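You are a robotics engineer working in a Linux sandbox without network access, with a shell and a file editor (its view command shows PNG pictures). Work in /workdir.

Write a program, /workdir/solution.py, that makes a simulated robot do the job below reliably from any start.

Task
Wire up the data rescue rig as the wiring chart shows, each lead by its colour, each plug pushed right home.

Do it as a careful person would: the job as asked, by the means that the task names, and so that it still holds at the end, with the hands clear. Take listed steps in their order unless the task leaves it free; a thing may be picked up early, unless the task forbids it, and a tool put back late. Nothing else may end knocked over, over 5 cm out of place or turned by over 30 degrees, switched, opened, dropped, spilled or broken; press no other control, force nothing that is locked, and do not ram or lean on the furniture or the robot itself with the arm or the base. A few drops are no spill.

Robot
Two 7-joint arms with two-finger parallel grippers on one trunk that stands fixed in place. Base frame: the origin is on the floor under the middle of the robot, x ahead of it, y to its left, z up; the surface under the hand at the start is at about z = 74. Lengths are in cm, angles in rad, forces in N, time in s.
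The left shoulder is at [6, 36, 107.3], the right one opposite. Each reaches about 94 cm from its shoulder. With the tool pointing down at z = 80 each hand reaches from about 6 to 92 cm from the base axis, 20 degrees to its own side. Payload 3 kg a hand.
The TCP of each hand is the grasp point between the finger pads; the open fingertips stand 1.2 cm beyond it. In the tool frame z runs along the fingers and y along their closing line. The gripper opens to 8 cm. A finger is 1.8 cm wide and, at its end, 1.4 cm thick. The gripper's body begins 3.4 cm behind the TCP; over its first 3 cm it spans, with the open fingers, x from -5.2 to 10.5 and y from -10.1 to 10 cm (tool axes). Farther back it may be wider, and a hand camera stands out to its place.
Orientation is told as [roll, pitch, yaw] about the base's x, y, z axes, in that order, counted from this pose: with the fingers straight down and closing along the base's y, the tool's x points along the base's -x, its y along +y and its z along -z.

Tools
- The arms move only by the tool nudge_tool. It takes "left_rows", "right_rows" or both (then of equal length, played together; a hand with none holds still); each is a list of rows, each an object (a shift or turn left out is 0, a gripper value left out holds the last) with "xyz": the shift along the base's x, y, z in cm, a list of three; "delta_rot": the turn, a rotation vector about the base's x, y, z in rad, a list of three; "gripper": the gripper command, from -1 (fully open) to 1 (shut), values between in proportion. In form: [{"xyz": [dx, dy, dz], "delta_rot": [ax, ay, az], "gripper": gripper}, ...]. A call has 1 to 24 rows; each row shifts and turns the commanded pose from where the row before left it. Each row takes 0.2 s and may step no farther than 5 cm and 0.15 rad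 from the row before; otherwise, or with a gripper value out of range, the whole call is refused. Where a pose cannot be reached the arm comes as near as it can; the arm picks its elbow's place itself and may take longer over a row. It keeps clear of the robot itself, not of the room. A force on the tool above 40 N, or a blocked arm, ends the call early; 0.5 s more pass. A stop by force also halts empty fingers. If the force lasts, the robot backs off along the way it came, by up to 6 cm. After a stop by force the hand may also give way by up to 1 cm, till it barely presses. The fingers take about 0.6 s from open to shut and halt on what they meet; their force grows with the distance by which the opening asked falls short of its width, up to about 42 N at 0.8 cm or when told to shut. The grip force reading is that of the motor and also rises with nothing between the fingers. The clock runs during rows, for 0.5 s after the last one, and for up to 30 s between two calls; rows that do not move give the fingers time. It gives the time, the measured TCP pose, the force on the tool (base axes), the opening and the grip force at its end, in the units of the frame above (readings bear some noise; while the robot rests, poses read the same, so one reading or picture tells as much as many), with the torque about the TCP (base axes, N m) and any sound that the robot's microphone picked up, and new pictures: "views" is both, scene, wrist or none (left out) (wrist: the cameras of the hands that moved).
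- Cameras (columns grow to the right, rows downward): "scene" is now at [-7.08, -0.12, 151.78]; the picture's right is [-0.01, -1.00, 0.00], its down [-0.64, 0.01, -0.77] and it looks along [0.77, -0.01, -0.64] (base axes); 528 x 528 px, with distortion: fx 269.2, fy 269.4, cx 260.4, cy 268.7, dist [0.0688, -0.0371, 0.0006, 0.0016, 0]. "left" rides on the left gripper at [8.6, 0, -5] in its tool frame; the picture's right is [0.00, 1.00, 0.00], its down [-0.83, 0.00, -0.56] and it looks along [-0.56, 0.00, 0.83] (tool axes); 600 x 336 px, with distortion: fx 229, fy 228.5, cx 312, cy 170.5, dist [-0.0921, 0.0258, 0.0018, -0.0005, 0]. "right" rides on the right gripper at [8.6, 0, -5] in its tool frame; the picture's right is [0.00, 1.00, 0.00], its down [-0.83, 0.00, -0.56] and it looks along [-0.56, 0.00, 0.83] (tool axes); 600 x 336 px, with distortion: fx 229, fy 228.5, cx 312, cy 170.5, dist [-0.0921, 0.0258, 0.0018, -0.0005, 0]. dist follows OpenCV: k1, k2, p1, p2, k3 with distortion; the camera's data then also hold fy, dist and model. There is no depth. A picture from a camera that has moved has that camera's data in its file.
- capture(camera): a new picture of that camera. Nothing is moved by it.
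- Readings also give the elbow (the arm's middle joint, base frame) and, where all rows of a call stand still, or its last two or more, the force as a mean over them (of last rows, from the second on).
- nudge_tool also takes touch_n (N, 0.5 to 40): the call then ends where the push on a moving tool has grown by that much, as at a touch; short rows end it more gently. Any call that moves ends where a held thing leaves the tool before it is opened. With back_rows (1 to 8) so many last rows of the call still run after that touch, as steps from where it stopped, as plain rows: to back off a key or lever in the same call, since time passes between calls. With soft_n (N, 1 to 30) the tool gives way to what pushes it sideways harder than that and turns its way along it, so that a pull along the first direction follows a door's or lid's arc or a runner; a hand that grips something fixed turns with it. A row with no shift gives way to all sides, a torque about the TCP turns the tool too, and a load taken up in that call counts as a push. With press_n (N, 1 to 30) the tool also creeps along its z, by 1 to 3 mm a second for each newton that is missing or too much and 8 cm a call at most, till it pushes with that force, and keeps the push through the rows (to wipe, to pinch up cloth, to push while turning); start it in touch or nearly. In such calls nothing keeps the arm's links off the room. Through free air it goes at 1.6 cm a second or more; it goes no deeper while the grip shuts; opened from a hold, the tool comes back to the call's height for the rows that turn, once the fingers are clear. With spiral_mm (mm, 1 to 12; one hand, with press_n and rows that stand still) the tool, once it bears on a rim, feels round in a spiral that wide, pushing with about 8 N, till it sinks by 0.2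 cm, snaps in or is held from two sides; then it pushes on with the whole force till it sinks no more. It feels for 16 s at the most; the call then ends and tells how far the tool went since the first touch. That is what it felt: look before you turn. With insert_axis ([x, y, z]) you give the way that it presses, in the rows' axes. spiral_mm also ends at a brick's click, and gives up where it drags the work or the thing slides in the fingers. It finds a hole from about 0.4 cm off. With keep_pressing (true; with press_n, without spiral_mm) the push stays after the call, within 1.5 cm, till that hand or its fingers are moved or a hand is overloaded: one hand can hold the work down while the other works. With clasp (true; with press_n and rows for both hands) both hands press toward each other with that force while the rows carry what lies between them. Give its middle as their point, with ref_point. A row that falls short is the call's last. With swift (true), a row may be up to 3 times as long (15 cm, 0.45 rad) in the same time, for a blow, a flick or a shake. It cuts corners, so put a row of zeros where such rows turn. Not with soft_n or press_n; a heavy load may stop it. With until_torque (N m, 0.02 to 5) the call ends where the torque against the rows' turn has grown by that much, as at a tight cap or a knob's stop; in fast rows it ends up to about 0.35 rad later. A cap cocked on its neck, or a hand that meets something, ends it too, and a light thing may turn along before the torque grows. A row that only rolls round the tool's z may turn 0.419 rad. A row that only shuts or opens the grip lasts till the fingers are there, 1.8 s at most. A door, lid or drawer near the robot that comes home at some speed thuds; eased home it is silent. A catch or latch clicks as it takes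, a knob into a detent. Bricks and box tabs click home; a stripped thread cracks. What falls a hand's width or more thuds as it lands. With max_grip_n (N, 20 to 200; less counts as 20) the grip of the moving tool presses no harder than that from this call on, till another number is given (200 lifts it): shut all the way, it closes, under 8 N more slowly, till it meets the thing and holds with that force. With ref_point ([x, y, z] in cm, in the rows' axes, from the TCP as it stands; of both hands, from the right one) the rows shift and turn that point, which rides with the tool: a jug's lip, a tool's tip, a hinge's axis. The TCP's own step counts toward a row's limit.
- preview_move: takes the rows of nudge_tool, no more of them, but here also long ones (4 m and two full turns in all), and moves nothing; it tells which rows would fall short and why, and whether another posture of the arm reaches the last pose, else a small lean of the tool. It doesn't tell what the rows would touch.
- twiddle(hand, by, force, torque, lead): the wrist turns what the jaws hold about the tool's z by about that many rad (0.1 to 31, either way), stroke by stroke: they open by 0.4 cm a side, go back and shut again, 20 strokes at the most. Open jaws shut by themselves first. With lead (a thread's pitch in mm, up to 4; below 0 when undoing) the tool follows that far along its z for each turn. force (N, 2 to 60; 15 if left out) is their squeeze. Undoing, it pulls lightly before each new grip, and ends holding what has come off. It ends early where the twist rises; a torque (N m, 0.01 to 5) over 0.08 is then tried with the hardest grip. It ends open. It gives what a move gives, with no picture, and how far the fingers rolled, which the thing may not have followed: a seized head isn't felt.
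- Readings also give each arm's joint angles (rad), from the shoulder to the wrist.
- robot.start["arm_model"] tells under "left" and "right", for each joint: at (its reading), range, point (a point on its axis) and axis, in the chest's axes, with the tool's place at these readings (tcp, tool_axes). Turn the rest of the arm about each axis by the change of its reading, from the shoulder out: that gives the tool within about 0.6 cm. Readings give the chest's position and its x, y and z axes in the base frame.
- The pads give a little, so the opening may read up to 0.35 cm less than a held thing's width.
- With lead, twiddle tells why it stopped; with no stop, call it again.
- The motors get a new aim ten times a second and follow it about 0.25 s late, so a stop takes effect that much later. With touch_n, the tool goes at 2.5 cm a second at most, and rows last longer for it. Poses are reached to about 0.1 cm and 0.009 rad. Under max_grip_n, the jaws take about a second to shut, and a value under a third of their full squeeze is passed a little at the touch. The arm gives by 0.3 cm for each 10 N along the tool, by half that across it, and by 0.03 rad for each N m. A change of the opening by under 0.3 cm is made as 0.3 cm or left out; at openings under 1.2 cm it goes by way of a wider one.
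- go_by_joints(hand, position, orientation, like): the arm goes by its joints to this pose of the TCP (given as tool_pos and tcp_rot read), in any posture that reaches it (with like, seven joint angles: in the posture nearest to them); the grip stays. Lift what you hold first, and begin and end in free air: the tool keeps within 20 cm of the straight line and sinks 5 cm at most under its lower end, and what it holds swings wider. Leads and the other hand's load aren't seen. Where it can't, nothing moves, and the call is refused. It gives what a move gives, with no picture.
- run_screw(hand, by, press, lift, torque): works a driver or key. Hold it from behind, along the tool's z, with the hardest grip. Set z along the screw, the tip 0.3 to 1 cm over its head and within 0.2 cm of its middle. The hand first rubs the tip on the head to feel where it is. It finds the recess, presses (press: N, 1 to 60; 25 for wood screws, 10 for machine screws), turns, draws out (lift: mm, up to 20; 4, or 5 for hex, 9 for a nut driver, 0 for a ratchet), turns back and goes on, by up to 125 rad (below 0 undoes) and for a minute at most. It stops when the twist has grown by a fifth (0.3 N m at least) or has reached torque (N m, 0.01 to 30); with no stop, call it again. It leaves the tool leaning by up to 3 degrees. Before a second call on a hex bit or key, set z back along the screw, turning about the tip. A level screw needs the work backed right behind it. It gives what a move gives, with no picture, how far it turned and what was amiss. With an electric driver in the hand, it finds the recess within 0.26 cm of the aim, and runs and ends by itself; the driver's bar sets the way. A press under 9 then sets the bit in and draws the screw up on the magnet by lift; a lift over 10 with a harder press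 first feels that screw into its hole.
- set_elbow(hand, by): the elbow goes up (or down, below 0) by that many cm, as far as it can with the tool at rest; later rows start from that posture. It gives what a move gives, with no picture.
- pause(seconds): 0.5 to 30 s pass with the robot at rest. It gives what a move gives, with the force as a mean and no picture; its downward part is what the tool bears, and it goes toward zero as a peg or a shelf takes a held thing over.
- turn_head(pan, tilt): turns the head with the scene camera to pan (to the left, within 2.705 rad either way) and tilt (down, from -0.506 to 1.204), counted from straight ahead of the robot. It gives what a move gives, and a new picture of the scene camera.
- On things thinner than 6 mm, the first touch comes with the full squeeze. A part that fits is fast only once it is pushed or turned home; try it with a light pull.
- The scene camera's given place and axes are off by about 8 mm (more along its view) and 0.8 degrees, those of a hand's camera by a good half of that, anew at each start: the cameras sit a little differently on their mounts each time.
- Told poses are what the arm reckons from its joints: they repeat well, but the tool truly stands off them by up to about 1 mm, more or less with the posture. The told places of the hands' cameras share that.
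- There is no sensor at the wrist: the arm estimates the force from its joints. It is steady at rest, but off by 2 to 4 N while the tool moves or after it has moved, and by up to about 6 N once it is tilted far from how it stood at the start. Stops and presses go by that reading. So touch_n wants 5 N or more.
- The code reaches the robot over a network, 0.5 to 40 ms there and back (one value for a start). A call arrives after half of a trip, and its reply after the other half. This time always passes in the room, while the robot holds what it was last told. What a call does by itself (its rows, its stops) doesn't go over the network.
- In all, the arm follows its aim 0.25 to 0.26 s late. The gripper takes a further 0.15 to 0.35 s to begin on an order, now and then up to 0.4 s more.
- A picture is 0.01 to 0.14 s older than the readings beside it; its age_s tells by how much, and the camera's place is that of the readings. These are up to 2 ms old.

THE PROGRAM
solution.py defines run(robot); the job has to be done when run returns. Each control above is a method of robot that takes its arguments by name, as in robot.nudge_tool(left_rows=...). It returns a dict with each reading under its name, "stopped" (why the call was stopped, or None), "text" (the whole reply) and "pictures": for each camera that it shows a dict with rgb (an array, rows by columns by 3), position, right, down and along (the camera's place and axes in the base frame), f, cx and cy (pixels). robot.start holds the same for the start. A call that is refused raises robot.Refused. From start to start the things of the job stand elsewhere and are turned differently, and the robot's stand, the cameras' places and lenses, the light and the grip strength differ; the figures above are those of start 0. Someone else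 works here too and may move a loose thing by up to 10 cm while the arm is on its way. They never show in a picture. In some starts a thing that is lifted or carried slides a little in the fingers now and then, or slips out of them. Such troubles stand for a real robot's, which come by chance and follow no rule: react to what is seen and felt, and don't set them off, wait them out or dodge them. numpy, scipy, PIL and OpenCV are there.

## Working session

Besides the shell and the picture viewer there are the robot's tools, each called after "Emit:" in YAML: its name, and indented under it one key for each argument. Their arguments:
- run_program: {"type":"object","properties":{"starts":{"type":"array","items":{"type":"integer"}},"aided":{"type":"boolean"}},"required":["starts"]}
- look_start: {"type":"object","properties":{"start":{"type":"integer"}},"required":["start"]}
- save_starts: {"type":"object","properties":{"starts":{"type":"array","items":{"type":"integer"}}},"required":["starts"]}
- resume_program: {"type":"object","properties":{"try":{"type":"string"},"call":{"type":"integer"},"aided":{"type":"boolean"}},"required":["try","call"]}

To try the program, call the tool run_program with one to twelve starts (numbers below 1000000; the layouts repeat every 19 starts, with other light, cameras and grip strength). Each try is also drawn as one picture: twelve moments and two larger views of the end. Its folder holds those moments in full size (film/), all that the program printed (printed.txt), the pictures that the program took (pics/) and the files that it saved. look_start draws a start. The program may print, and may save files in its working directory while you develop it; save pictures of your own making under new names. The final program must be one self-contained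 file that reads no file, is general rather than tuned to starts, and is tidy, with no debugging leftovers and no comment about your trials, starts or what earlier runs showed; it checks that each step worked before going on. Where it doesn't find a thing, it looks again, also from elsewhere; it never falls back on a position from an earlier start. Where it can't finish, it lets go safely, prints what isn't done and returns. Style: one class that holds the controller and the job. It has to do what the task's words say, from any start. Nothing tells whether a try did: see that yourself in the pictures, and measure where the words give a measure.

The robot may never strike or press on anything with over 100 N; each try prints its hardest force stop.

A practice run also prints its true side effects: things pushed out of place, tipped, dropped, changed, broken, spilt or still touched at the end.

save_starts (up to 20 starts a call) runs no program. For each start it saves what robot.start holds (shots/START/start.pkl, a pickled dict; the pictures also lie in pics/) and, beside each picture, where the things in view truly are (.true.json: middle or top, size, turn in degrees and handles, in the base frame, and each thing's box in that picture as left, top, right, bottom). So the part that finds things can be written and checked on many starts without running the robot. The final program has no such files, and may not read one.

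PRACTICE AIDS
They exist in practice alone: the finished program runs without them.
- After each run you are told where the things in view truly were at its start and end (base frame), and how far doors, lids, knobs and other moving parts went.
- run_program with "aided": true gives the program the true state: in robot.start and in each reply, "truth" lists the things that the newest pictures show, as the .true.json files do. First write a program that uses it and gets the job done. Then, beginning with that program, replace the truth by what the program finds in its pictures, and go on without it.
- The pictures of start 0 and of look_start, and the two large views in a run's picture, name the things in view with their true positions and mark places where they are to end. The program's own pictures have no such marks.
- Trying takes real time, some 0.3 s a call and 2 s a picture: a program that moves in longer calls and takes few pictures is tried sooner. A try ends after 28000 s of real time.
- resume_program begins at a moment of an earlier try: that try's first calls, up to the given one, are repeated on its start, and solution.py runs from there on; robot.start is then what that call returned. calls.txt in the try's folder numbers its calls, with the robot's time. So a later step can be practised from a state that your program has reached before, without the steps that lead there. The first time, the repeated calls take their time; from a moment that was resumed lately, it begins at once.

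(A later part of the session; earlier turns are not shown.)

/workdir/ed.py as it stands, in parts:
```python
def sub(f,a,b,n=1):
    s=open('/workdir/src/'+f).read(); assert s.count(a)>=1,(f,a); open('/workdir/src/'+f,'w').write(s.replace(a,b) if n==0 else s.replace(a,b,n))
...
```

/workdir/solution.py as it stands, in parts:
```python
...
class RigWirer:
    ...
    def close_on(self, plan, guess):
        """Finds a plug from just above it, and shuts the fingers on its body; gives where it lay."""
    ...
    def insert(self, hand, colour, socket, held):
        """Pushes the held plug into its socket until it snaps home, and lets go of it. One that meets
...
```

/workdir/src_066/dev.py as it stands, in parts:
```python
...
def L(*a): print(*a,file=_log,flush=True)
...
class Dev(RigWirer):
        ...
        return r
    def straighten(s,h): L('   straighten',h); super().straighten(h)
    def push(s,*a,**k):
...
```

View /workdir/runs/067_start1011/film.png

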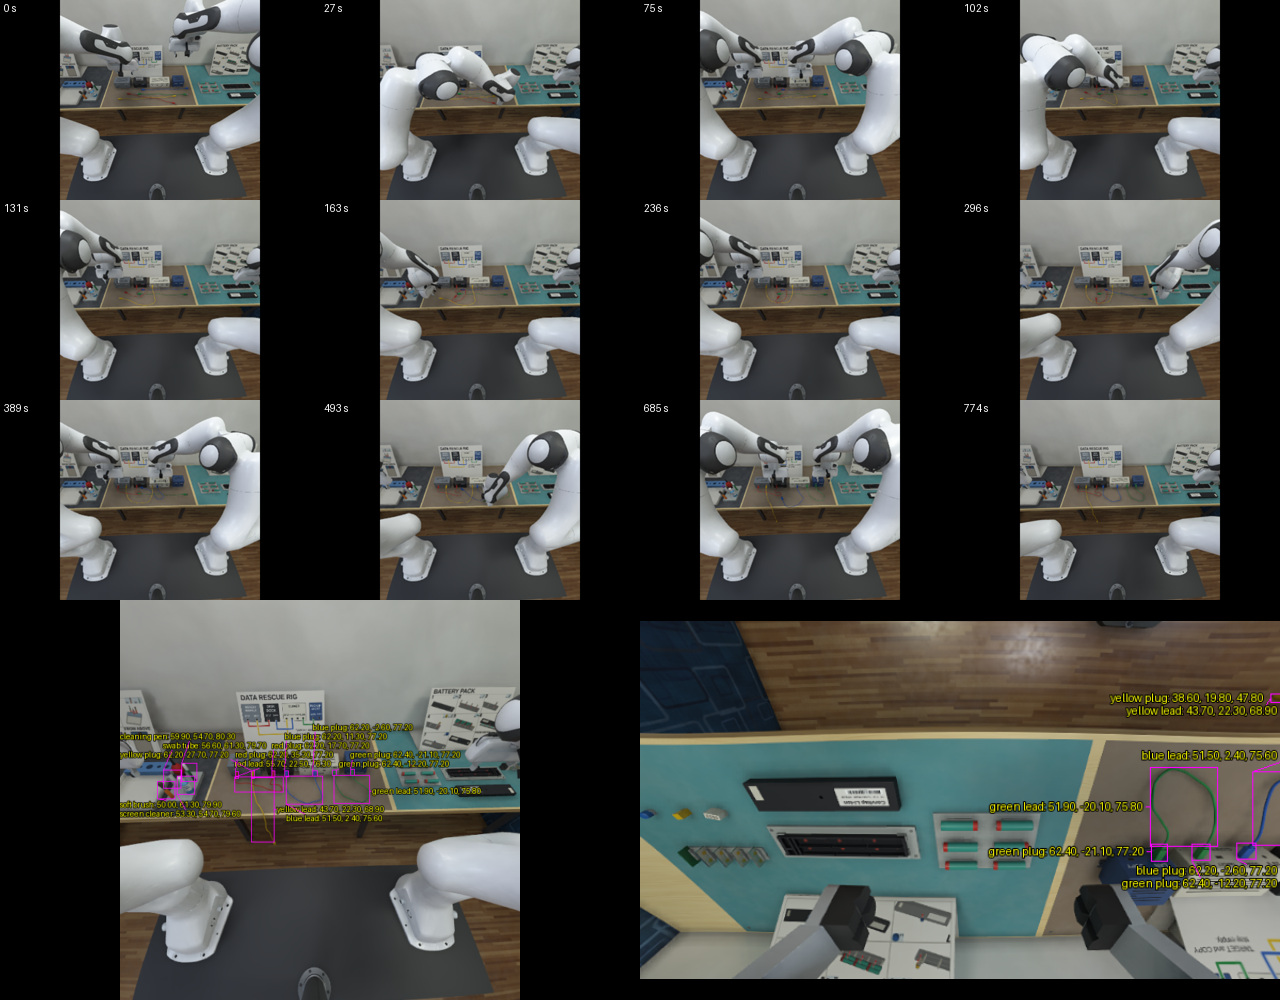

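```bash
cd /workdir && ls -d runs/0{15,16,25,35,50,51,52,55}_* | wc -l; cat runs/0{15,16,25,35,50,51,52,55}_*/log.txt | grep TROUBLE | sed -E 's/(red|yellow|blue|green|left|right)/X/g; s/row [0-9]+/row N/; s/into .*/into S/' | cut -c1-90 | sort | uniq -c | sort -rn; grep -E "has slipped|no longer where|turn over 0" runs/0[0-5]*/log.txt | cut -c1-100; echo; grep -lE "PLAN carry \w+ \[ *-2[2-6]\." runs/0{15,16,25,35,50,51,52,55}_*/log.txt | sed 's/.*runs.//; s/.log.txt//' | tr '\n' ' '
```

```text
90
     39   TROUBLE the X hand did not get down to its place
     27   TROUBLE the X lead is not in the fingers
     26   TROUBLE the X plug was not squarely in the fingers
     16   TROUBLE the X plug has slipped
     14   TROUBLE the X plug stood on its edge
     14   TROUBLE the X plug is not squarely in the fingers
      8   TROUBLE the X plug does not go into S
      8   TROUBLE stopped in row N (X hand): the force on the tool changed by as much as was asked
      5   TROUBLE the X hand fell short
      4   TROUBLE the X plug is no longer where it was
      4   TROUBLE stopped in row N (X hand): the force on the tool passed its limit at 40 N (the r
      2   TROUBLE the X plug has turned in the fingers
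      2   TROUBLE the X plug could not be turned flat
runs/012_start1/log.txt:  TROUBLE the yellow plug has slipped
runs/012_start1/log.txt:  TROUBLE the yellow plug has slipped
runs/012_start1/log.txt:  TROUBLE the yellow plug has slipped
runs/013_start37/log.txt:  TROUBLE the yellow plug has slipped
runs/016_start66/log.txt:  TROUBLE the blue plug has slipped
runs/016_start66/log.txt:  TROUBLE the blue plug has slipped
runs/016_start66/log.txt:  TROUBLE the blue plug has slipped
runs/016_start66/log.txt:  TROUBLE the blue plug has slipped
runs/016_start66/log.txt:  TROUBLE the blue plug has slipped
runs/016_start66/log.txt:  TROUBLE the blue plug has slipped
runs/016_start66/log.txt:  TROUBLE the blue plug has slipped
runs/016_start66/log.txt:  TROUBLE the blue plug has slipped
runs/016_start66/log.txt:  TROUBLE the blue plug has slipped
runs/016_start66/log.txt:  TROUBLE the blue plug has slipped
runs/016_start66/log.txt:  TROUBLE the blue plug has slipped
runs/016_start66/log.txt:  TROUBLE the blue plug has slipped
runs/016_start66/log.txt:  TROUBLE the blue plug has slipped
runs/016_start66/log.txt:  TROUBLE the blue plug has slipped
runs/016_start68/log.txt:  TROUBLE the green plug has slipped
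runs/016_start74/log.txt:  TROUBLE the yellow plug is no longer where it was
runs/016_start74/log.txt:  TROUBLE the yellow plug is no longer where it was
runs/017_start66/log.txt:  TROUBLE the blue plug has slipped
runs/017_start66/log.txt:  TROUBLE the blue plug has slipped
runs/017_start66/log.txt:  TROUBLE the blue plug has slipped
runs/017_start66/log.txt:  TROUBLE the blue plug has slipped
runs/017_start66/log.txt:  TROUBLE the blue plug has slipped
runs/018_start66/log.txt:  TROUBLE the blue plug has slipped
runs/018_start66/log.txt:  TROUBLE the blue plug has slipped
runs/018_start66/log.txt:  TROUBLE the blue plug has slipped
runs/025_start113/log.txt:  TROUBLE the yellow plug is no longer where it was
runs/025_start113/log.txt:  TROUBLE the yellow plug is no longer where it was
runs/025_start78/log.txt:  TROUBLE the blue plug has slipped
runs/051_start123/log.txt:   turn over 0.9905
runs/052_start1007/log.txt:   turn over 0.04725

016_start66 025_start85 035_start104 051_start123 052_start1011 055_start1016 
```

```bash
cd /workdir && cp -r src src_haul && cp src_066/*.py src/ && python3 - <<'EOF'
import sys; sys.path.insert(0,'/workdir')
from ed import *
sub('dev.py',"    def straighten(s,h)","""    def close_on(s,p,g):
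        if g is not p.plug.pose: L('   retake'); s.story.append('R')
        return super().close_on(p,g)
    def straighten(s,h)""")
EOF
bash mk.sh && grep -c haul solution.py
```

```text
0
```

Emit:
run_program:
  starts: [1027,1028,1029,1031,1032,1033,1034,1035,1036,1038,1039,1040]

```text
start 1027: the program ran to its end; ended at 755 s after 491 calls; force stops 0; side effects: none; picture: runs/068_start1027/film.png
truly, at the start (base frame, cm): red lead middle [58.9, 4.9, 74.3]; red plug middle [59.6, 26.3, 74.6], turned -11.0 degrees; red plug middle [59.7, -16.6, 74.6], turned 171.0 degrees; yellow lead middle [53.4, 10.0, 74.3]; yellow plug middle [56.4, 35.3, 74.6], turned -7.0 degrees; yellow plug middle [50.5, -15.4, 74.6], turned 173.0 degrees; blue lead middle [65.4, 5.6, 74.2]; blue plug middle [65.4, 27.6, 74.5], turned 0.0 degrees; blue plug middle [65.4, -16.4, 74.5], turned 180.0 degrees; green lead middle [55.2, -7.1, 74.4]; green plug middle [61.4, 13.2, 74.7], turned -38.0 degrees; green plug middle [54.8, -29.0, 74.6], turned 172.0 degrees; cleaning pen middle [64.9, 49.7, 80.3], turned -90.0 degrees; screen cleaner middle [58.3, 49.7, 79.6], turned -90.0 degrees; swab tube middle [61.6, 56.3, 79.7], turned -90.0 degrees; soft brush middle [55.0, 56.3, 79.9], turned -90.0 degrees
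truly, at the end (base frame, cm): red lead middle [58.2, 17.8, 75.6]; red plug middle [67.2, 30.3, 77.2], turned -90.0 degrees; red plug middle [67.2, 12.7, 77.2], turned -90.0 degrees; yellow lead middle [55.5, 9.9, 75.4]; yellow plug middle [67.2, 22.7, 77.2], turned -90.0 degrees; yellow plug middle [67.2, -2.8, 77.2], turned -91.0 degrees; blue lead middle [56.5, -0.1, 75.5]; blue plug middle [67.2, 6.3, 77.2], turned -90.0 degrees; blue plug middle [67.2, -7.6, 77.2], turned -90.0 degrees; green lead middle [56.8, -19.1, 75.4]; green plug middle [67.4, -17.2, 77.2], turned -90.0 degrees; green plug middle [67.4, -26.1, 77.2], turned -90.0 degrees; soft brush middle [55.0, 56.3, 79.9], turned -90.0 degrees; screen cleaner middle [58.3, 49.7, 79.6], turned -90.0 degrees; swab tube middle [61.6, 56.3, 79.7], turned -90.0 degrees; cleaning pen middle [64.9, 49.7, 80.3], turned -90.0 degrees
All eight plugs are home.
 0:g-g. 1:r-g 2:g-gx. 3:g-y. 4:g-y. 5:c-r 6:d-r. 7:g-r. 8:r-b 9:r-b 10:c-b 11:d-b. 12:r-b 13:c-b 14:g-b. p0.03 p-0.00 p0.01 p0.00 p0.09 p0.04 p0.04 p-0.02

start 1028: the program ran to its end; ended at 701 s after 459 calls; force stops 0; side effects: none; picture: runs/068_start1028/film.png
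truly, at the start (base frame, cm): red lead middle [49.1, 25.5, 74.3]; red plug middle [52.3, 47.3, 74.6], turned -9.0 degrees; red plug middle [45.8, 3.7, 74.6], turned 171.0 degrees; yellow lead middle [51.0, 7.3, 74.3]; yellow plug middle [52.7, 32.7, 74.6], turned -4.0 degrees; yellow plug middle [49.5, -18.2, 74.6], turned 176.0 degrees; blue lead middle [58.0, 8.0, 74.2]; blue plug middle [57.7, 30.0, 74.5], turned 1.0 degrees; blue plug middle [58.4, -14.0, 74.5], turned -179.0 degrees; green lead middle [55.0, -4.8, 74.3]; green plug middle [56.3, 17.4, 74.6], turned -3.0 degrees; green plug middle [53.8, -26.9, 74.6], turned 177.0 degrees; wiring chart middle [86.9, 4.6, 87.3], turned -95.0 degrees; lithium cell middle [61.7, -44.7, 75.3], turned 90.0 degrees; lithium cell middle [66.9, -44.7, 75.3], turned -90.0 degrees; lithium cell middle [56.5, -44.7, 75.3], turned -90.0 degrees
truly, at the end (base frame, cm): red lead middle [51.2, 31.6, 75.5]; red plug middle [62.2, 40.3, 77.2], turned -90.0 degrees; red plug middle [62.2, 22.7, 77.2], turned -90.0 degrees; yellow lead middle [50.3, 19.4, 75.3]; yellow plug middle [62.2, 32.7, 77.2], turned -90.0 degrees; yellow plug middle [62.2, 7.2, 77.2], turned -90.0 degrees; blue lead middle [51.8, 6.8, 75.6]; blue plug middle [62.2, 16.3, 77.2], turned -90.0 degrees; blue plug middle [62.2, 2.4, 77.2], turned -90.0 degrees; green lead middle [50.9, -13.0, 75.5]; green plug middle [62.4, -7.2, 77.2], turned -90.0 degrees; green plug middle [62.4, -16.1, 77.2], turned -90.0 degrees; soft brush middle [50.0, 66.3, 79.9], turned -90.0 degrees; screen cleaner middle [53.3, 59.7, 79.6], turned -90.0 degrees; swab tube middle [56.6, 66.3, 79.7], turned -90.0 degrees; cleaning pen middle [59.9, 59.7, 80.3], turned -90.0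 degrees
All eight plugs are home.
 0:g-r. 1:g-y. 2:g-y. 3:c-r 4:g-r. 5:r-b 6:d-b. 7:c-g 8:d-g. 9:c-b 10:g-b. 11:c-g 12:g-g. L0.11 p0.02 p0.01 p-0.00 p0.02 p0.06 p0.05 p-0.03 p-0.09 L0.10

start 1029: the program ran to its end; ended at 731 s after 467 calls; force stops 0; side effects: none; picture: runs/068_start1029/film.png
truly, at the start (base frame, cm): red lead middle [57.0, 14.0, 74.7]; red plug middle [56.9, 35.4, 74.6], turned -7.0 degrees; red plug middle [51.2, -5.5, 74.8], turned 140.0 degrees; yellow lead middle [46.4, -6.5, 74.3]; yellow plug middle [47.1, 19.0, 74.6], turned -2.0 degrees; yellow plug middle [45.7, -32.0, 74.6], turned 178.0 degrees; blue lead middle [50.9, 4.2, 74.2]; blue plug middle [52.5, 25.1, 74.5], turned -27.0 degrees; blue plug middle [52.8, -17.6, 74.5], turned 177.0 degrees; green lead middle [58.4, -4.0, 74.3]; green plug middle [58.3, 18.2, 74.6], turned 0.0 degrees; green plug middle [58.5, -26.2, 74.6], turned -180.0 degrees; lithium cell middle [56.5, -54.7, 75.3], turned -90.0 degrees; cleaning pen middle [59.9, 49.7, 80.3], turned -90.0 degrees; lithium cell middle [61.7, -54.7, 75.3], turned 90.0 degrees; screen cleaner middle [53.3, 49.7, 79.6], turned -90.0 degrees
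truly, at the end (base frame, cm): red lead middle [51.5, 23.2, 75.5]; red plug middle [62.2, 30.3, 77.2], turned -90.0 degrees; red plug middle [62.2, 12.7, 77.2], turned -90.0 degrees; yellow lead middle [50.7, 8.2, 75.2]; yellow plug middle [62.2, 22.7, 77.2], turned -90.0 degrees; yellow plug middle [62.2, -2.8, 77.2], turned -90.0 degrees; blue lead middle [52.1, 2.2, 75.4]; blue plug middle [62.2, 6.3, 77.2], turned -90.0 degrees; blue plug middle [62.2, -7.6, 77.2], turned -90.0 degrees; green lead middle [51.2, -23.7, 75.6]; green plug middle [62.4, -17.2, 77.2], turned -90.0 degrees; green plug middle [62.4, -26.1, 77.2], turned -90.0 degrees; soft brush middle [50.0, 56.3, 79.9], turned -90.0 degrees; screen cleaner middle [53.3, 49.7, 79.6], turned -90.0 degrees; swab tube middle [56.6, 56.3, 79.7], turned -90.0 degrees; cleaning pen middle [59.9, 49.7, 80.3], turned -90.0 degrees
All eight plugs are home.
 0:d-b. 1:g-y. 2:g-y. 3:r-g 4:d-g. 5:c-g 6:g-g. 7:g-b. 8:r-r 9:d-r. 10:c-r 11:c-r 12:c-r 13:g-r. p-0.01 p0.02 p-0.05 p-0.02 p0.04 p0.01 p-0.00 p0.02

start 1031: the program ran to its end; ended at 630 s after 434 calls; force stops 0; side effects: none; picture: runs/068_start1031/film.png
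truly, at the start (base frame, cm): red lead middle [45.3, 10.4, 74.3]; red plug middle [47.3, 32.4, 74.6], turned -5.0 degrees; red plug middle [43.2, -11.5, 74.6], turned 175.0 degrees; yellow lead middle [59.1, 8.6, 74.3]; yellow plug middle [58.4, 34.2, 74.6], turned 2.0 degrees; yellow plug middle [59.9, -16.9, 74.6], turned -178.0 degrees; blue lead middle [56.6, -6.6, 74.2]; blue plug middle [53.1, 15.1, 74.5], turned 9.0 degrees; blue plug middle [60.3, -28.3, 74.5], turned -171.0 degrees; green lead middle [54.0, -17.8, 74.3]; green plug middle [57.3, 4.2, 74.7], turned -9.0 degrees; green plug middle [50.8, -39.7, 74.6], turned 172.0 degrees; cleaning pen middle [59.9, 44.7, 80.3], turned -90.0 degrees; screen cleaner middle [53.3, 44.7, 79.6], turned -90.0 degrees; lithium cell middle [56.5, -59.7, 75.3], turned -90.0 degrees; swab tube middle [56.6, 51.3, 79.7], turned -90.0 degrees
truly, at the end (base frame, cm): red lead middle [52.0, 17.3, 76.0]; red plug middle [62.2, 25.3, 77.2], turned -90.0 degrees; red plug middle [62.2, 7.7, 77.2], turned 84.0 degrees; yellow lead middle [53.0, 6.2, 75.4]; yellow plug middle [62.2, 17.7, 77.3], turned -90.0 degrees; yellow plug middle [62.2, -7.8, 77.2], turned -63.0 degrees; blue lead middle [51.0, -5.3, 75.5]; blue plug middle [62.2, 1.3, 77.2], turned -90.0 degrees; blue plug middle [62.2, -12.6, 77.2], turned -90.0 degrees; green lead middle [50.8, -27.7, 75.5]; green plug middle [62.4, -22.2, 77.2], turned -90.0 degrees; green plug middle [62.4, -31.1, 77.2], turned -90.0 degrees; soft brush middle [50.0, 51.3, 79.9], turned -90.0 degrees; swab tube middle [56.6, 51.3, 79.7], turned -90.0 degrees; screen cleaner middle [53.3, 44.7, 79.6], turned -90.0 degrees; lithium cell middle [56.5, -59.7, 75.3], turned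 -90.0 degrees
All eight plugs are home.
 0:g-g. 1:r-g 2:g-g. 3:g-y. 4:d-b. 5:r-y 6:g-y. 7:d-r. 8:g-rR. 9:c-b 10:g-b. p0.03 p0.00 p-0.05 p-0.03 p0.09 p0.05 p0.02 p0.02

start 1032: the program ran to its end; ended at 667 s after 435 calls; force stops 0; side effects: none; picture: runs/068_start1032/film.png
truly, at the start (base frame, cm): red lead middle [44.4, 4.3, 74.3]; red plug middle [42.9, 26.2, 74.6], turned 4.0 degrees; red plug middle [45.8, -17.7, 74.6], turned -176.0 degrees; yellow lead middle [58.9, 13.2, 74.3]; yellow plug middle [58.0, 38.7, 74.6], turned 2.0 degrees; yellow plug middle [60.7, -12.3, 74.6], turned -173.0 degrees; blue lead middle [57.3, -0.3, 74.4]; blue plug middle [62.3, 21.1, 74.5], turned -14.0 degrees; blue plug middle [53.7, -22.0, 74.5], turned 173.0 degrees; green lead middle [59.0, -12.5, 74.3]; green plug middle [60.4, 9.6, 74.6], turned -4.0 degrees; green plug middle [57.6, -34.7, 74.6], turned 176.0 degrees; lithium cell middle [61.7, -54.7, 75.3], turned 90.0 degrees; lithium cell middle [56.5, -54.7, 75.3], turned -90.0 degrees; lithium cell middle [66.9, -54.7, 75.3], turned -90.0 degrees; wiring chart middle [85.8, 9.7, 87.3], turned -94.0 degrees
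truly, at the end (base frame, cm): red lead middle [51.2, 21.7, 75.5]; red plug middle [62.2, 30.3, 77.2], turned -90.0 degrees; red plug middle [62.2, 12.7, 77.2], turned -90.0 degrees; yellow lead middle [51.6, 12.1, 75.3]; yellow plug middle [62.2, 22.7, 77.2], turned -90.0 degrees; yellow plug middle [62.2, -2.8, 77.2], turned -90.0 degrees; blue lead middle [51.0, -1.0, 75.6]; blue plug middle [62.2, 6.3, 77.2], turned -90.0 degrees; blue plug middle [62.2, -7.5, 77.2], turned -90.0 degrees; green lead middle [51.3, -24.1, 75.5]; green plug middle [62.4, -17.1, 77.2], turned -90.0 degrees; green plug middle [62.4, -26.1, 77.2], turned -90.0 degrees; soft brush middle [50.0, 56.3, 79.9], turned -90.0 degrees; screen cleaner middle [53.3, 49.7, 79.6], turned -90.0 degrees; swab tube middle [56.6, 56.3, 79.7], turned -90.0 degrees; cleaning pen middle [59.9, 49.7, 80.3], turned -90.0 degrees
All eight plugs are home.
 0:g-r. 1:g-y. 2:g-r. 3:r-y 4:g-y. 5:d-b. 6:c-b 7:g-b. 8:r-g 9:d-g. 10:c-g 11:g-g. p-0.02 p-0.00 p-0.05 p-0.00 p-0.02 p0.04 p0.08 p0.02

start 1033: the program ran to its end; ended at 675 s after 434 calls; force stops 0; side effects: none; picture: runs/068_start1033/film.png
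truly, at the start (base frame, cm): red lead middle [45.6, 1.9, 74.3]; red plug middle [46.0, 23.9, 74.6], turned -1.0 degrees; red plug middle [45.2, -20.1, 74.6], turned 179.0 degrees; yellow lead middle [57.5, 6.2, 74.3]; yellow plug middle [54.3, 31.5, 74.6], turned 7.0 degrees; yellow plug middle [60.7, -19.1, 74.6], turned -173.0 degrees; blue lead middle [47.8, -16.4, 74.2]; blue plug middle [52.0, 5.2, 74.5], turned -11.0 degrees; blue plug middle [43.8, -38.0, 74.5], turned 169.0 degrees; green lead middle [55.7, -14.4, 74.3]; green plug middle [54.5, 7.6, 74.6], turned 8.0 degrees; green plug middle [55.0, -36.6, 74.6], turned 177.0 degrees; cleaning pen middle [59.9, 44.7, 80.3], turned -90.0 degrees; screen cleaner middle [53.3, 44.7, 79.6], turned -90.0 degrees; wiring chart middle [84.3, -4.8, 87.3], turned -90.0 degrees; swab tube middle [56.6, 51.3, 79.7], turned -90.0 degrees
truly, at the end (base frame, cm): red lead middle [51.2, 16.8, 75.5]; red plug middle [62.2, 25.3, 77.2], turned -90.0 degrees; red plug middle [62.2, 7.7, 77.2], turned -90.0 degrees; yellow lead middle [54.3, 6.0, 75.4]; yellow plug middle [62.2, 17.7, 77.2], turned -90.0 degrees; yellow plug middle [62.2, -7.8, 77.2], turned -90.0 degrees; blue lead middle [51.3, -6.9, 75.6]; blue plug middle [62.2, 1.3, 77.2], turned -90.0 degrees; blue plug middle [62.2, -12.6, 77.2], turned -90.0 degrees; green lead middle [51.8, -29.8, 75.8]; green plug middle [62.4, -22.2, 77.2], turned -90.0 degrees; green plug middle [62.4, -31.1, 77.2], turned -90.0 degrees; soft brush middle [50.0, 51.3, 79.9], turned -90.0 degrees; swab tube middle [56.6, 51.3, 79.7], turned -90.0 degrees; screen cleaner middle [53.3, 44.7, 79.6], turned -90.0 degrees; lithium cell middle [56.5, -59.7, 75.3], turned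 -90.0 degrees
All eight plugs are home.
 0:g-r. 1:g-y. 2:g-r. 3:r-y 4:g-y. 5:g-b. 6:c-b 7:g-b. 8:r-g 9:d-g. 10:g-gT1.31. p-0.03 p0.01 p0.07 p-0.01 p0.03 p-0.01 p-0.00 p-0.02

start 1034: the program ran to its end; ended at 719 s after 479 calls; force stops 0; side effects: none; picture: runs/068_start1034/film.png
truly, at the start (base frame, cm): red lead middle [44.8, 16.9, 74.3]; red plug middle [44.0, 39.0, 74.6], turned 2.0 degrees; red plug middle [45.5, -5.1, 74.6], turned -178.0 degrees; yellow lead middle [49.2, 7.9, 74.3]; yellow plug middle [49.3, 33.4, 74.6], turned 0.0 degrees; yellow plug middle [49.2, -17.7, 74.6], turned 180.0 degrees; blue lead middle [58.5, -3.6, 74.3]; blue plug middle [55.0, 18.1, 74.5], turned 7.0 degrees; blue plug middle [62.2, -25.3, 74.5], turned -174.0 degrees; green lead middle [59.3, -14.7, 74.3]; green plug middle [59.3, 6.8, 74.6], turned 12.0 degrees; green plug middle [60.1, -35.4, 74.6], turned -153.0 degrees; cleaning pen middle [59.9, 49.7, 80.3], turned -90.0 degrees; lithium cell middle [61.7, -54.7, 75.3], turned 90.0 degrees; lithium cell middle [56.5, -54.7, 75.3], turned -90.0 degrees; lithium cell middle [66.9, -54.7, 75.3], turned -90.0 degrees
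truly, at the end (base frame, cm): red lead middle [52.5, 24.4, 75.9]; red plug middle [62.2, 30.3, 77.2], turned -90.0 degrees; red plug middle [62.2, 12.7, 77.2], turned -95.0 degrees; yellow lead middle [50.3, 9.6, 75.4]; yellow plug middle [62.2, 22.7, 77.2], turned -90.0 degrees; yellow plug middle [62.2, -2.8, 77.2], turned -90.0 degrees; blue lead middle [51.1, -0.2, 75.5]; blue plug middle [62.2, 6.3, 77.2], turned -90.0 degrees; blue plug middle [62.2, -7.6, 77.2], turned -90.0 degrees; green lead middle [51.4, -24.2, 75.5]; green plug middle [62.4, -17.2, 77.2], turned -90.0 degrees; green plug middle [62.4, -26.1, 77.2], turned -90.0 degrees; soft brush middle [50.0, 56.3, 79.9], turned -90.0 degrees; screen cleaner middle [53.3, 49.7, 79.6], turned -90.0 degrees; swab tube middle [56.6, 56.3, 79.7], turned -90.0 degrees; cleaning pen middle [59.9, 49.7, 80.3], turned -90.0 degrees
Setback: the red plug is no longer where it was
All eight plugs are home.
 0:g-y. 1:g-y. 2:d-r. 3:g-rR! 4:r-b 5:g-b. 6:g-rR. 7:r-b 8:c-b 9:g-b. 10:r-g 11:d-g. 12:c-g 13:g-g. p0.04 p0.03 p0.02 p0.08 p-0.01 p-0.04 p0.07 p0.06

start 1035: the program ran to its end; ended at 695 s after 450 calls; force stops 0; side effects: none; picture: runs/068_start1035/film.png
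truly, at the start (base frame, cm): red lead middle [50.9, 6.2, 74.5]; red plug middle [57.8, 27.1, 74.6], turned -15.0 degrees; red plug middle [46.3, -15.1, 74.6], turned 180.0 degrees; yellow lead middle [45.3, -1.9, 74.3]; yellow plug middle [46.5, 23.6, 74.6], turned -3.0 degrees; yellow plug middle [44.1, -27.4, 74.6], turned 177.0 degrees; blue lead middle [47.2, -14.4, 74.3]; blue plug middle [37.6, 2.7, 72.3], turned 66.0 degrees; blue plug middle [47.0, -35.5, 74.5], turned 167.0 degrees; green lead middle [58.8, -16.5, 74.3]; green plug middle [60.6, 5.7, 74.6], turned -5.0 degrees; green plug middle [57.0, -38.6, 74.6], turned 175.0 degrees; screen cleaner middle [53.3, 39.7, 79.6], turned -90.0 degrees; cleaning pen middle [59.9, 39.7, 80.3], turned -90.0 degrees; soft brush middle [50.0, 46.3, 79.9], turned -90.0 degrees
truly, at the end (base frame, cm): red lead middle [58.3, 8.2, 75.3]; red plug middle [62.2, 20.3, 77.1], turned -90.0 degrees; red plug middle [62.2, 2.7, 77.2], turned -90.0 degrees; yellow lead middle [50.3, -0.4, 75.2]; yellow plug middle [62.2, 12.7, 77.2], turned -90.0 degrees; yellow plug middle [62.2, -12.8, 77.1], turned -90.0 degrees; blue lead middle [53.6, -12.1, 75.7]; blue plug middle [62.2, -3.7, 77.2], turned -90.0 degrees; blue plug middle [62.2, -17.6, 77.2], turned -90.0 degrees; green lead middle [51.1, -33.7, 75.5]; green plug middle [62.4, -27.2, 77.2], turned -90.0 degrees; green plug middle [62.4, -36.1, 77.2], turned -90.0 degrees; soft brush middle [50.0, 46.3, 79.9], turned -90.0 degrees; swab tube middle [56.6, 46.3, 79.7], turned -90.0 degrees; screen cleaner middle [53.3, 39.7, 79.6], turned -90.0 degrees; lithium cell middle [56.5, -64.7, 75.3], turned -90.0 degrees
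All eight plugs are home.
 0:c-b 1:g-r. 2:g-y. 3:g-y. 4:g-bT1.03. 5:g-b. 6:r-r 7:g-r. 8:r-g 9:d-g. 10:c-g 11:g-g. p0.08 p-0.04 p0.03 p-0.03 p0.03 p0.01 p-0.05 p-0.03

start 1036: the program ran to its end; ended at 769 s after 486 calls; force stops 0; side effects: none; picture: runs/068_start1036/film.png
truly, at the start (base frame, cm): red lead middle [48.0, 17.3, 74.3]; red plug middle [51.8, 39.0, 74.6], turned -10.0 degrees; red plug middle [44.2, -4.4, 74.6], turned 170.0 degrees; yellow lead middle [52.8, -4.5, 74.3]; yellow plug middle [50.5, 21.0, 74.6], turned 5.0 degrees; yellow plug middle [54.9, -29.9, 74.6], turned -177.0 degrees; blue lead middle [55.5, -1.5, 74.4]; blue plug middle [56.0, 20.3, 74.5], turned 0.0 degrees; blue plug middle [52.6, -23.1, 74.6], turned 172.0 degrees; green lead middle [55.8, -11.9, 74.4]; green plug middle [58.2, 8.7, 74.6], turned 17.0 degrees; green plug middle [47.4, -32.0, 74.6], turned 163.0 degrees; lithium cell middle [56.5, -54.7, 75.3], turned -90.0 degrees; lithium cell middle [61.7, -54.7, 75.3], turned 90.0 degrees; lithium cell middle [66.9, -54.7, 75.3], turned -90.0 degrees; screen cleaner middle [53.3, 49.7, 79.6], turned -90.0 degrees
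truly, at the end (base frame, cm): red lead middle [51.2, 21.6, 75.6]; red plug middle [62.2, 30.3, 77.2], turned -90.0 degrees; red plug middle [62.2, 12.7, 77.2], turned -90.0 degrees; yellow lead middle [50.6, 10.9, 75.3]; yellow plug middle [62.2, 22.7, 77.2], turned -90.0 degrees; yellow plug middle [62.2, -2.8, 77.2], turned -90.0 degrees; blue lead middle [52.1, -3.4, 75.5]; blue plug middle [62.2, 6.3, 77.2], turned -90.0 degrees; blue plug middle [62.2, -7.6, 77.2], turned -90.0 degrees; green lead middle [51.1, -23.8, 75.5]; green plug middle [62.4, -17.2, 77.2], turned -90.0 degrees; green plug middle [62.4, -26.1, 77.2], turned -90.0 degrees; soft brush middle [50.0, 56.3, 79.9], turned -90.0 degrees; screen cleaner middle [53.3, 49.7, 79.6], turned -90.0 degrees; swab tube middle [56.6, 56.3, 79.7], turned -90.0 degrees; cleaning pen middle [59.9, 49.7, 80.3], turned -90.0 degrees
All eight plugs are home.
 0:g-r. 1:d-y. 2:c-r 3:g-r. 4:d-g. 5:c-y 6:c-y 7:d-b. 8:r-b 9:c-b 10:g-b. 11:c-g 12:g-y. 13:c-g 14:g-g. p0.01 p0.02 p-0.02 p0.02 p0.02 p-0.00 p0.06 p-0.02

start 1038: the program ran to its end; ended at 736 s after 473 calls; force stops 0; side effects: none; picture: runs/068_start1038/film.png
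truly, at the start (base frame, cm): red lead middle [53.7, 27.1, 74.4]; red plug middle [56.2, 48.9, 74.6], turned -2.0 degrees; red plug middle [47.2, 6.4, 74.6], turned 156.0 degrees; yellow lead middle [54.4, 20.0, 74.3]; yellow plug middle [48.9, 44.9, 74.6], turned 13.0 degrees; yellow plug middle [59.7, -5.0, 74.6], turned -176.0 degrees; blue lead middle [57.0, 10.4, 74.4]; blue plug middle [56.9, 32.0, 74.5], turned 12.0 degrees; blue plug middle [54.4, -11.3, 74.5], turned 176.0 degrees; green lead middle [55.2, 4.6, 74.4]; green plug middle [59.6, 25.9, 74.6], turned -3.0 degrees; green plug middle [50.4, -16.3, 74.6], turned -177.0 degrees; screen cleaner middle [53.3, 59.7, 79.6], turned -90.0 degrees; cleaning pen middle [59.9, 59.7, 80.3], turned -90.0 degrees; soft brush middle [50.0, 66.3, 79.9], turned -90.0 degrees; swab tube middle [56.6, 66.3, 79.7], turned -90.0 degrees
truly, at the end (base frame, cm): red lead middle [51.7, 29.2, 75.6]; red plug middle [62.2, 40.3, 77.2], turned -90.0 degrees; red plug middle [62.2, 22.7, 77.2], turned -90.0 degrees; yellow lead middle [51.9, 21.6, 75.3]; yellow plug middle [62.2, 32.7, 77.2], turned -90.0 degrees; yellow plug middle [62.2, 7.2, 77.2], turned -90.0 degrees; blue lead middle [51.0, 8.7, 75.5]; blue plug middle [62.2, 16.3, 77.2], turned -90.0 degrees; blue plug middle [62.2, 2.4, 77.2], turned -90.0 degrees; green lead middle [50.8, -12.1, 75.5]; green plug middle [62.4, -7.2, 77.2], turned -90.0 degrees; green plug middle [62.4, -16.1, 77.2], turned -90.0 degrees; soft brush middle [50.0, 66.3, 79.9], turned -90.0 degrees; screen cleaner middle [53.3, 59.7, 79.6], turned -90.0 degrees; swab tube middle [56.6, 66.3, 79.7], turned -90.0 degrees; cleaning pen middle [59.9, 59.7, 80.3], turned -90.0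 degrees
All eight plugs are home.
 0:d-g. 1:c-g 2:g-g. 3:r-y 4:g-y. 5:g-y. 6:g-r. 7:c-r 8:g-r. 9:r-b 10:c-b 11:d-b. 12:c-b 13:g-b. p0.01 p0.03 p-0.05 p0.04 p0.03 p0.05 p0.00 p0.07

start 1039: the program ran to its end; ended at 752 s after 480 calls; force stops 0; side effects: none; picture: runs/068_start1039/film.png
truly, at the start (base frame, cm): red lead middle [56.2, -1.8, 74.3]; red plug middle [61.2, 19.6, 74.6], turned -12.0 degrees; red plug middle [51.8, -23.4, 74.6], turned 168.0 degrees; yellow lead middle [65.3, 2.9, 74.3]; yellow plug middle [66.3, 28.4, 74.6], turned -2.0 degrees; yellow plug middle [64.5, -22.6, 74.6], turned 178.0 degrees; blue lead middle [55.8, -24.3, 74.2]; blue plug middle [57.5, -2.3, 74.5], turned -6.0 degrees; blue plug middle [54.6, -46.2, 74.5], turned 177.0 degrees; green lead middle [61.6, -13.3, 74.3]; green plug middle [61.0, 8.9, 74.6], turned 2.0 degrees; green plug middle [62.2, -35.5, 74.6], turned -178.0 degrees; screen cleaner middle [58.3, 39.7, 79.6], turned -90.0 degrees; cleaning pen middle [64.9, 39.7, 80.3], turned -90.0 degrees; soft brush middle [55.0, 46.3, 79.9], turned -90.0 degrees; swab tube middle [61.6, 46.3, 79.7], turned -90.0 degrees
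truly, at the end (base frame, cm): red lead middle [56.2, 11.7, 75.5]; red plug middle [67.2, 20.3, 77.2], turned -90.0 degrees; red plug middle [67.2, 2.7, 77.2], turned -90.0 degrees; yellow lead middle [56.5, -2.9, 75.4]; yellow plug middle [67.2, 12.7, 77.2], turned -84.0 degrees; yellow plug middle [67.2, -12.8, 77.2], turned -90.0 degrees; blue lead middle [56.1, -11.5, 75.6]; blue plug middle [67.2, -3.7, 77.2], turned -90.0 degrees; blue plug middle [67.2, -17.6, 77.2], turned -90.0 degrees; green lead middle [55.8, -32.6, 75.5]; green plug middle [67.4, -27.2, 77.2], turned -90.0 degrees; green plug middle [67.4, -36.1, 77.2], turned -90.0 degrees; soft brush middle [55.0, 46.3, 79.9], turned -90.0 degrees; swab tube middle [61.6, 46.3, 79.7], turned -90.0 degrees; screen cleaner middle [58.3, 39.7, 79.6], turned -90.0 degrees; lithium cell middle [61.5, -64.7, 75.3], turned -90.0 degrees
Setback: the right hand did not get down to its place
Setback: the right hand did not get down to its place
All eight plugs are home.
 0:r-g 1:g-g. 2:r-r 3:g-r. 4:r-g 5:c-g! 6:c-g! 7:g-r. 8:g-b. 9:r-y 10:d-y. 11:g-b. 12:r-y 13:c-y 14:g-y. 15:g-g. p0.04 p-0.03 p0.02 p0.06 p0.00 p-0.04 p-0.03 p0.00

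start 1040: the program ran to its end; ended at 697 s after 453 calls; force stops 0; side effects: none; picture: runs/068_start1040/film.png
truly, at the start (base frame, cm): red lead middle [48.2, 15.4, 74.3]; red plug middle [46.1, 37.4, 74.6], turned 6.0 degrees; red plug middle [50.5, -6.5, 74.6], turned -171.0 degrees; yellow lead middle [51.0, -4.2, 74.3]; yellow plug middle [50.6, 21.3, 74.6], turned 0.0 degrees; yellow plug middle [51.0, -29.7, 74.6], turned -179.0 degrees; blue lead middle [55.4, -2.3, 74.2]; blue plug middle [56.6, 19.7, 74.5], turned -3.0 degrees; blue plug middle [54.3, -24.3, 74.5], turned 177.0 degrees; green lead middle [59.5, -14.0, 74.3]; green plug middle [58.3, 8.2, 74.6], turned 3.0 degrees; green plug middle [60.8, -36.2, 74.6], turned -177.0 degrees; cleaning pen middle [59.9, 49.7, 80.3], turned -90.0 degrees; screen cleaner middle [53.3, 49.7, 79.6], turned -90.0 degrees; wiring chart middle [87.9, 6.7, 87.3], turned -84.0 degrees
truly, at the end (base frame, cm): red lead middle [51.2, 21.7, 75.5]; red plug middle [62.2, 30.3, 77.2], turned -90.0 degrees; red plug middle [62.2, 12.7, 77.2], turned -90.0 degrees; yellow lead middle [51.0, 7.9, 75.5]; yellow plug middle [62.2, 22.7, 77.2], turned -41.0 degrees; yellow plug middle [62.2, -2.8, 77.2], turned -90.0 degrees; blue lead middle [51.2, -2.1, 75.5]; blue plug middle [62.2, 6.3, 77.2], turned -90.0 degrees; blue plug middle [62.2, -7.6, 77.2], turned -90.0 degrees; green lead middle [51.9, -25.1, 75.8]; green plug middle [62.4, -17.2, 77.2], turned -90.0 degrees; green plug middle [62.4, -26.1, 77.2], turned -90.0 degrees; soft brush middle [50.0, 56.3, 79.9], turned -90.0 degrees; screen cleaner middle [53.3, 49.7, 79.6], turned -90.0 degrees; swab tube middle [56.6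, 56.3, 79.7], turned -90.0 degrees; cleaning pen middle [59.9, 49.7, 80.3], turned -90.0 degrees
All eight plugs are home.
 0:g-r. 1:g-r. 2:g-y. 3:g-y. 4:r-b 5:d-b. 6:c-b 7:g-b. 8:r-g 9:c-g 10:d-g. 11:g-gT1.32. p-0.01 p-0.00 p-0.07 p-0.01 p0.01 p-0.01 p0.01 p-0.05
```

```bash
cd /workdir; cat mk.sh; ls; wc -l src/*.py
```

```text
cd /workdir/src; cat a_head.py b_motion.py c_vision.py d_leads.py e_plan.py f_deeds.py > ../final.py
if [ "$1" = final ]; then cp ../final.py ../solution.py; else cat ../final.py dev.py > ../solution.py; fi
ba0.pkl
ba0.py
base_x.py
body.py
cyc.py
e1.py
ed.py
final.py
geo.py
lay.py
log.txt
mk.sh
mkres.py
mkres2.py
montage.py
o1.txt
o2.txt
old_final.py
pics
pr.sh
rect.py
rep.py
runs
seg.sh
shots
snaps.py
solution.py
src
src_016
src_025
src_035
src_050
src_052
src_066
src_haul
start0
t1.py
t10.py
t11.py
t12.py
t13.py
t14.py
t15.py
t16.py
t17.py
t18.py
t19.py
t2.py
t20.py
t21.py
t22.py
t23.py
t24.py
t25.py
t26.py
t27.py
t28.pkl
t28.py
t29.py
t3.py
t30.py
t31.py
t32.py
t4.py
t40.py
t41.py
t42.py
t43.py
t5.py
t50.py
t6.py
t7.py
t8.py
t9.py
v
x1.py
x2.py
   85 src/a_head.py
  136 src/b_motion.py
  160 src/c_vision.py
  295 src/d_leads.py
   70 src/dev.py
    9 src/dev1.py
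  367 src/e_plan.py
  356 src/f_deeds.py
 1478 total
```

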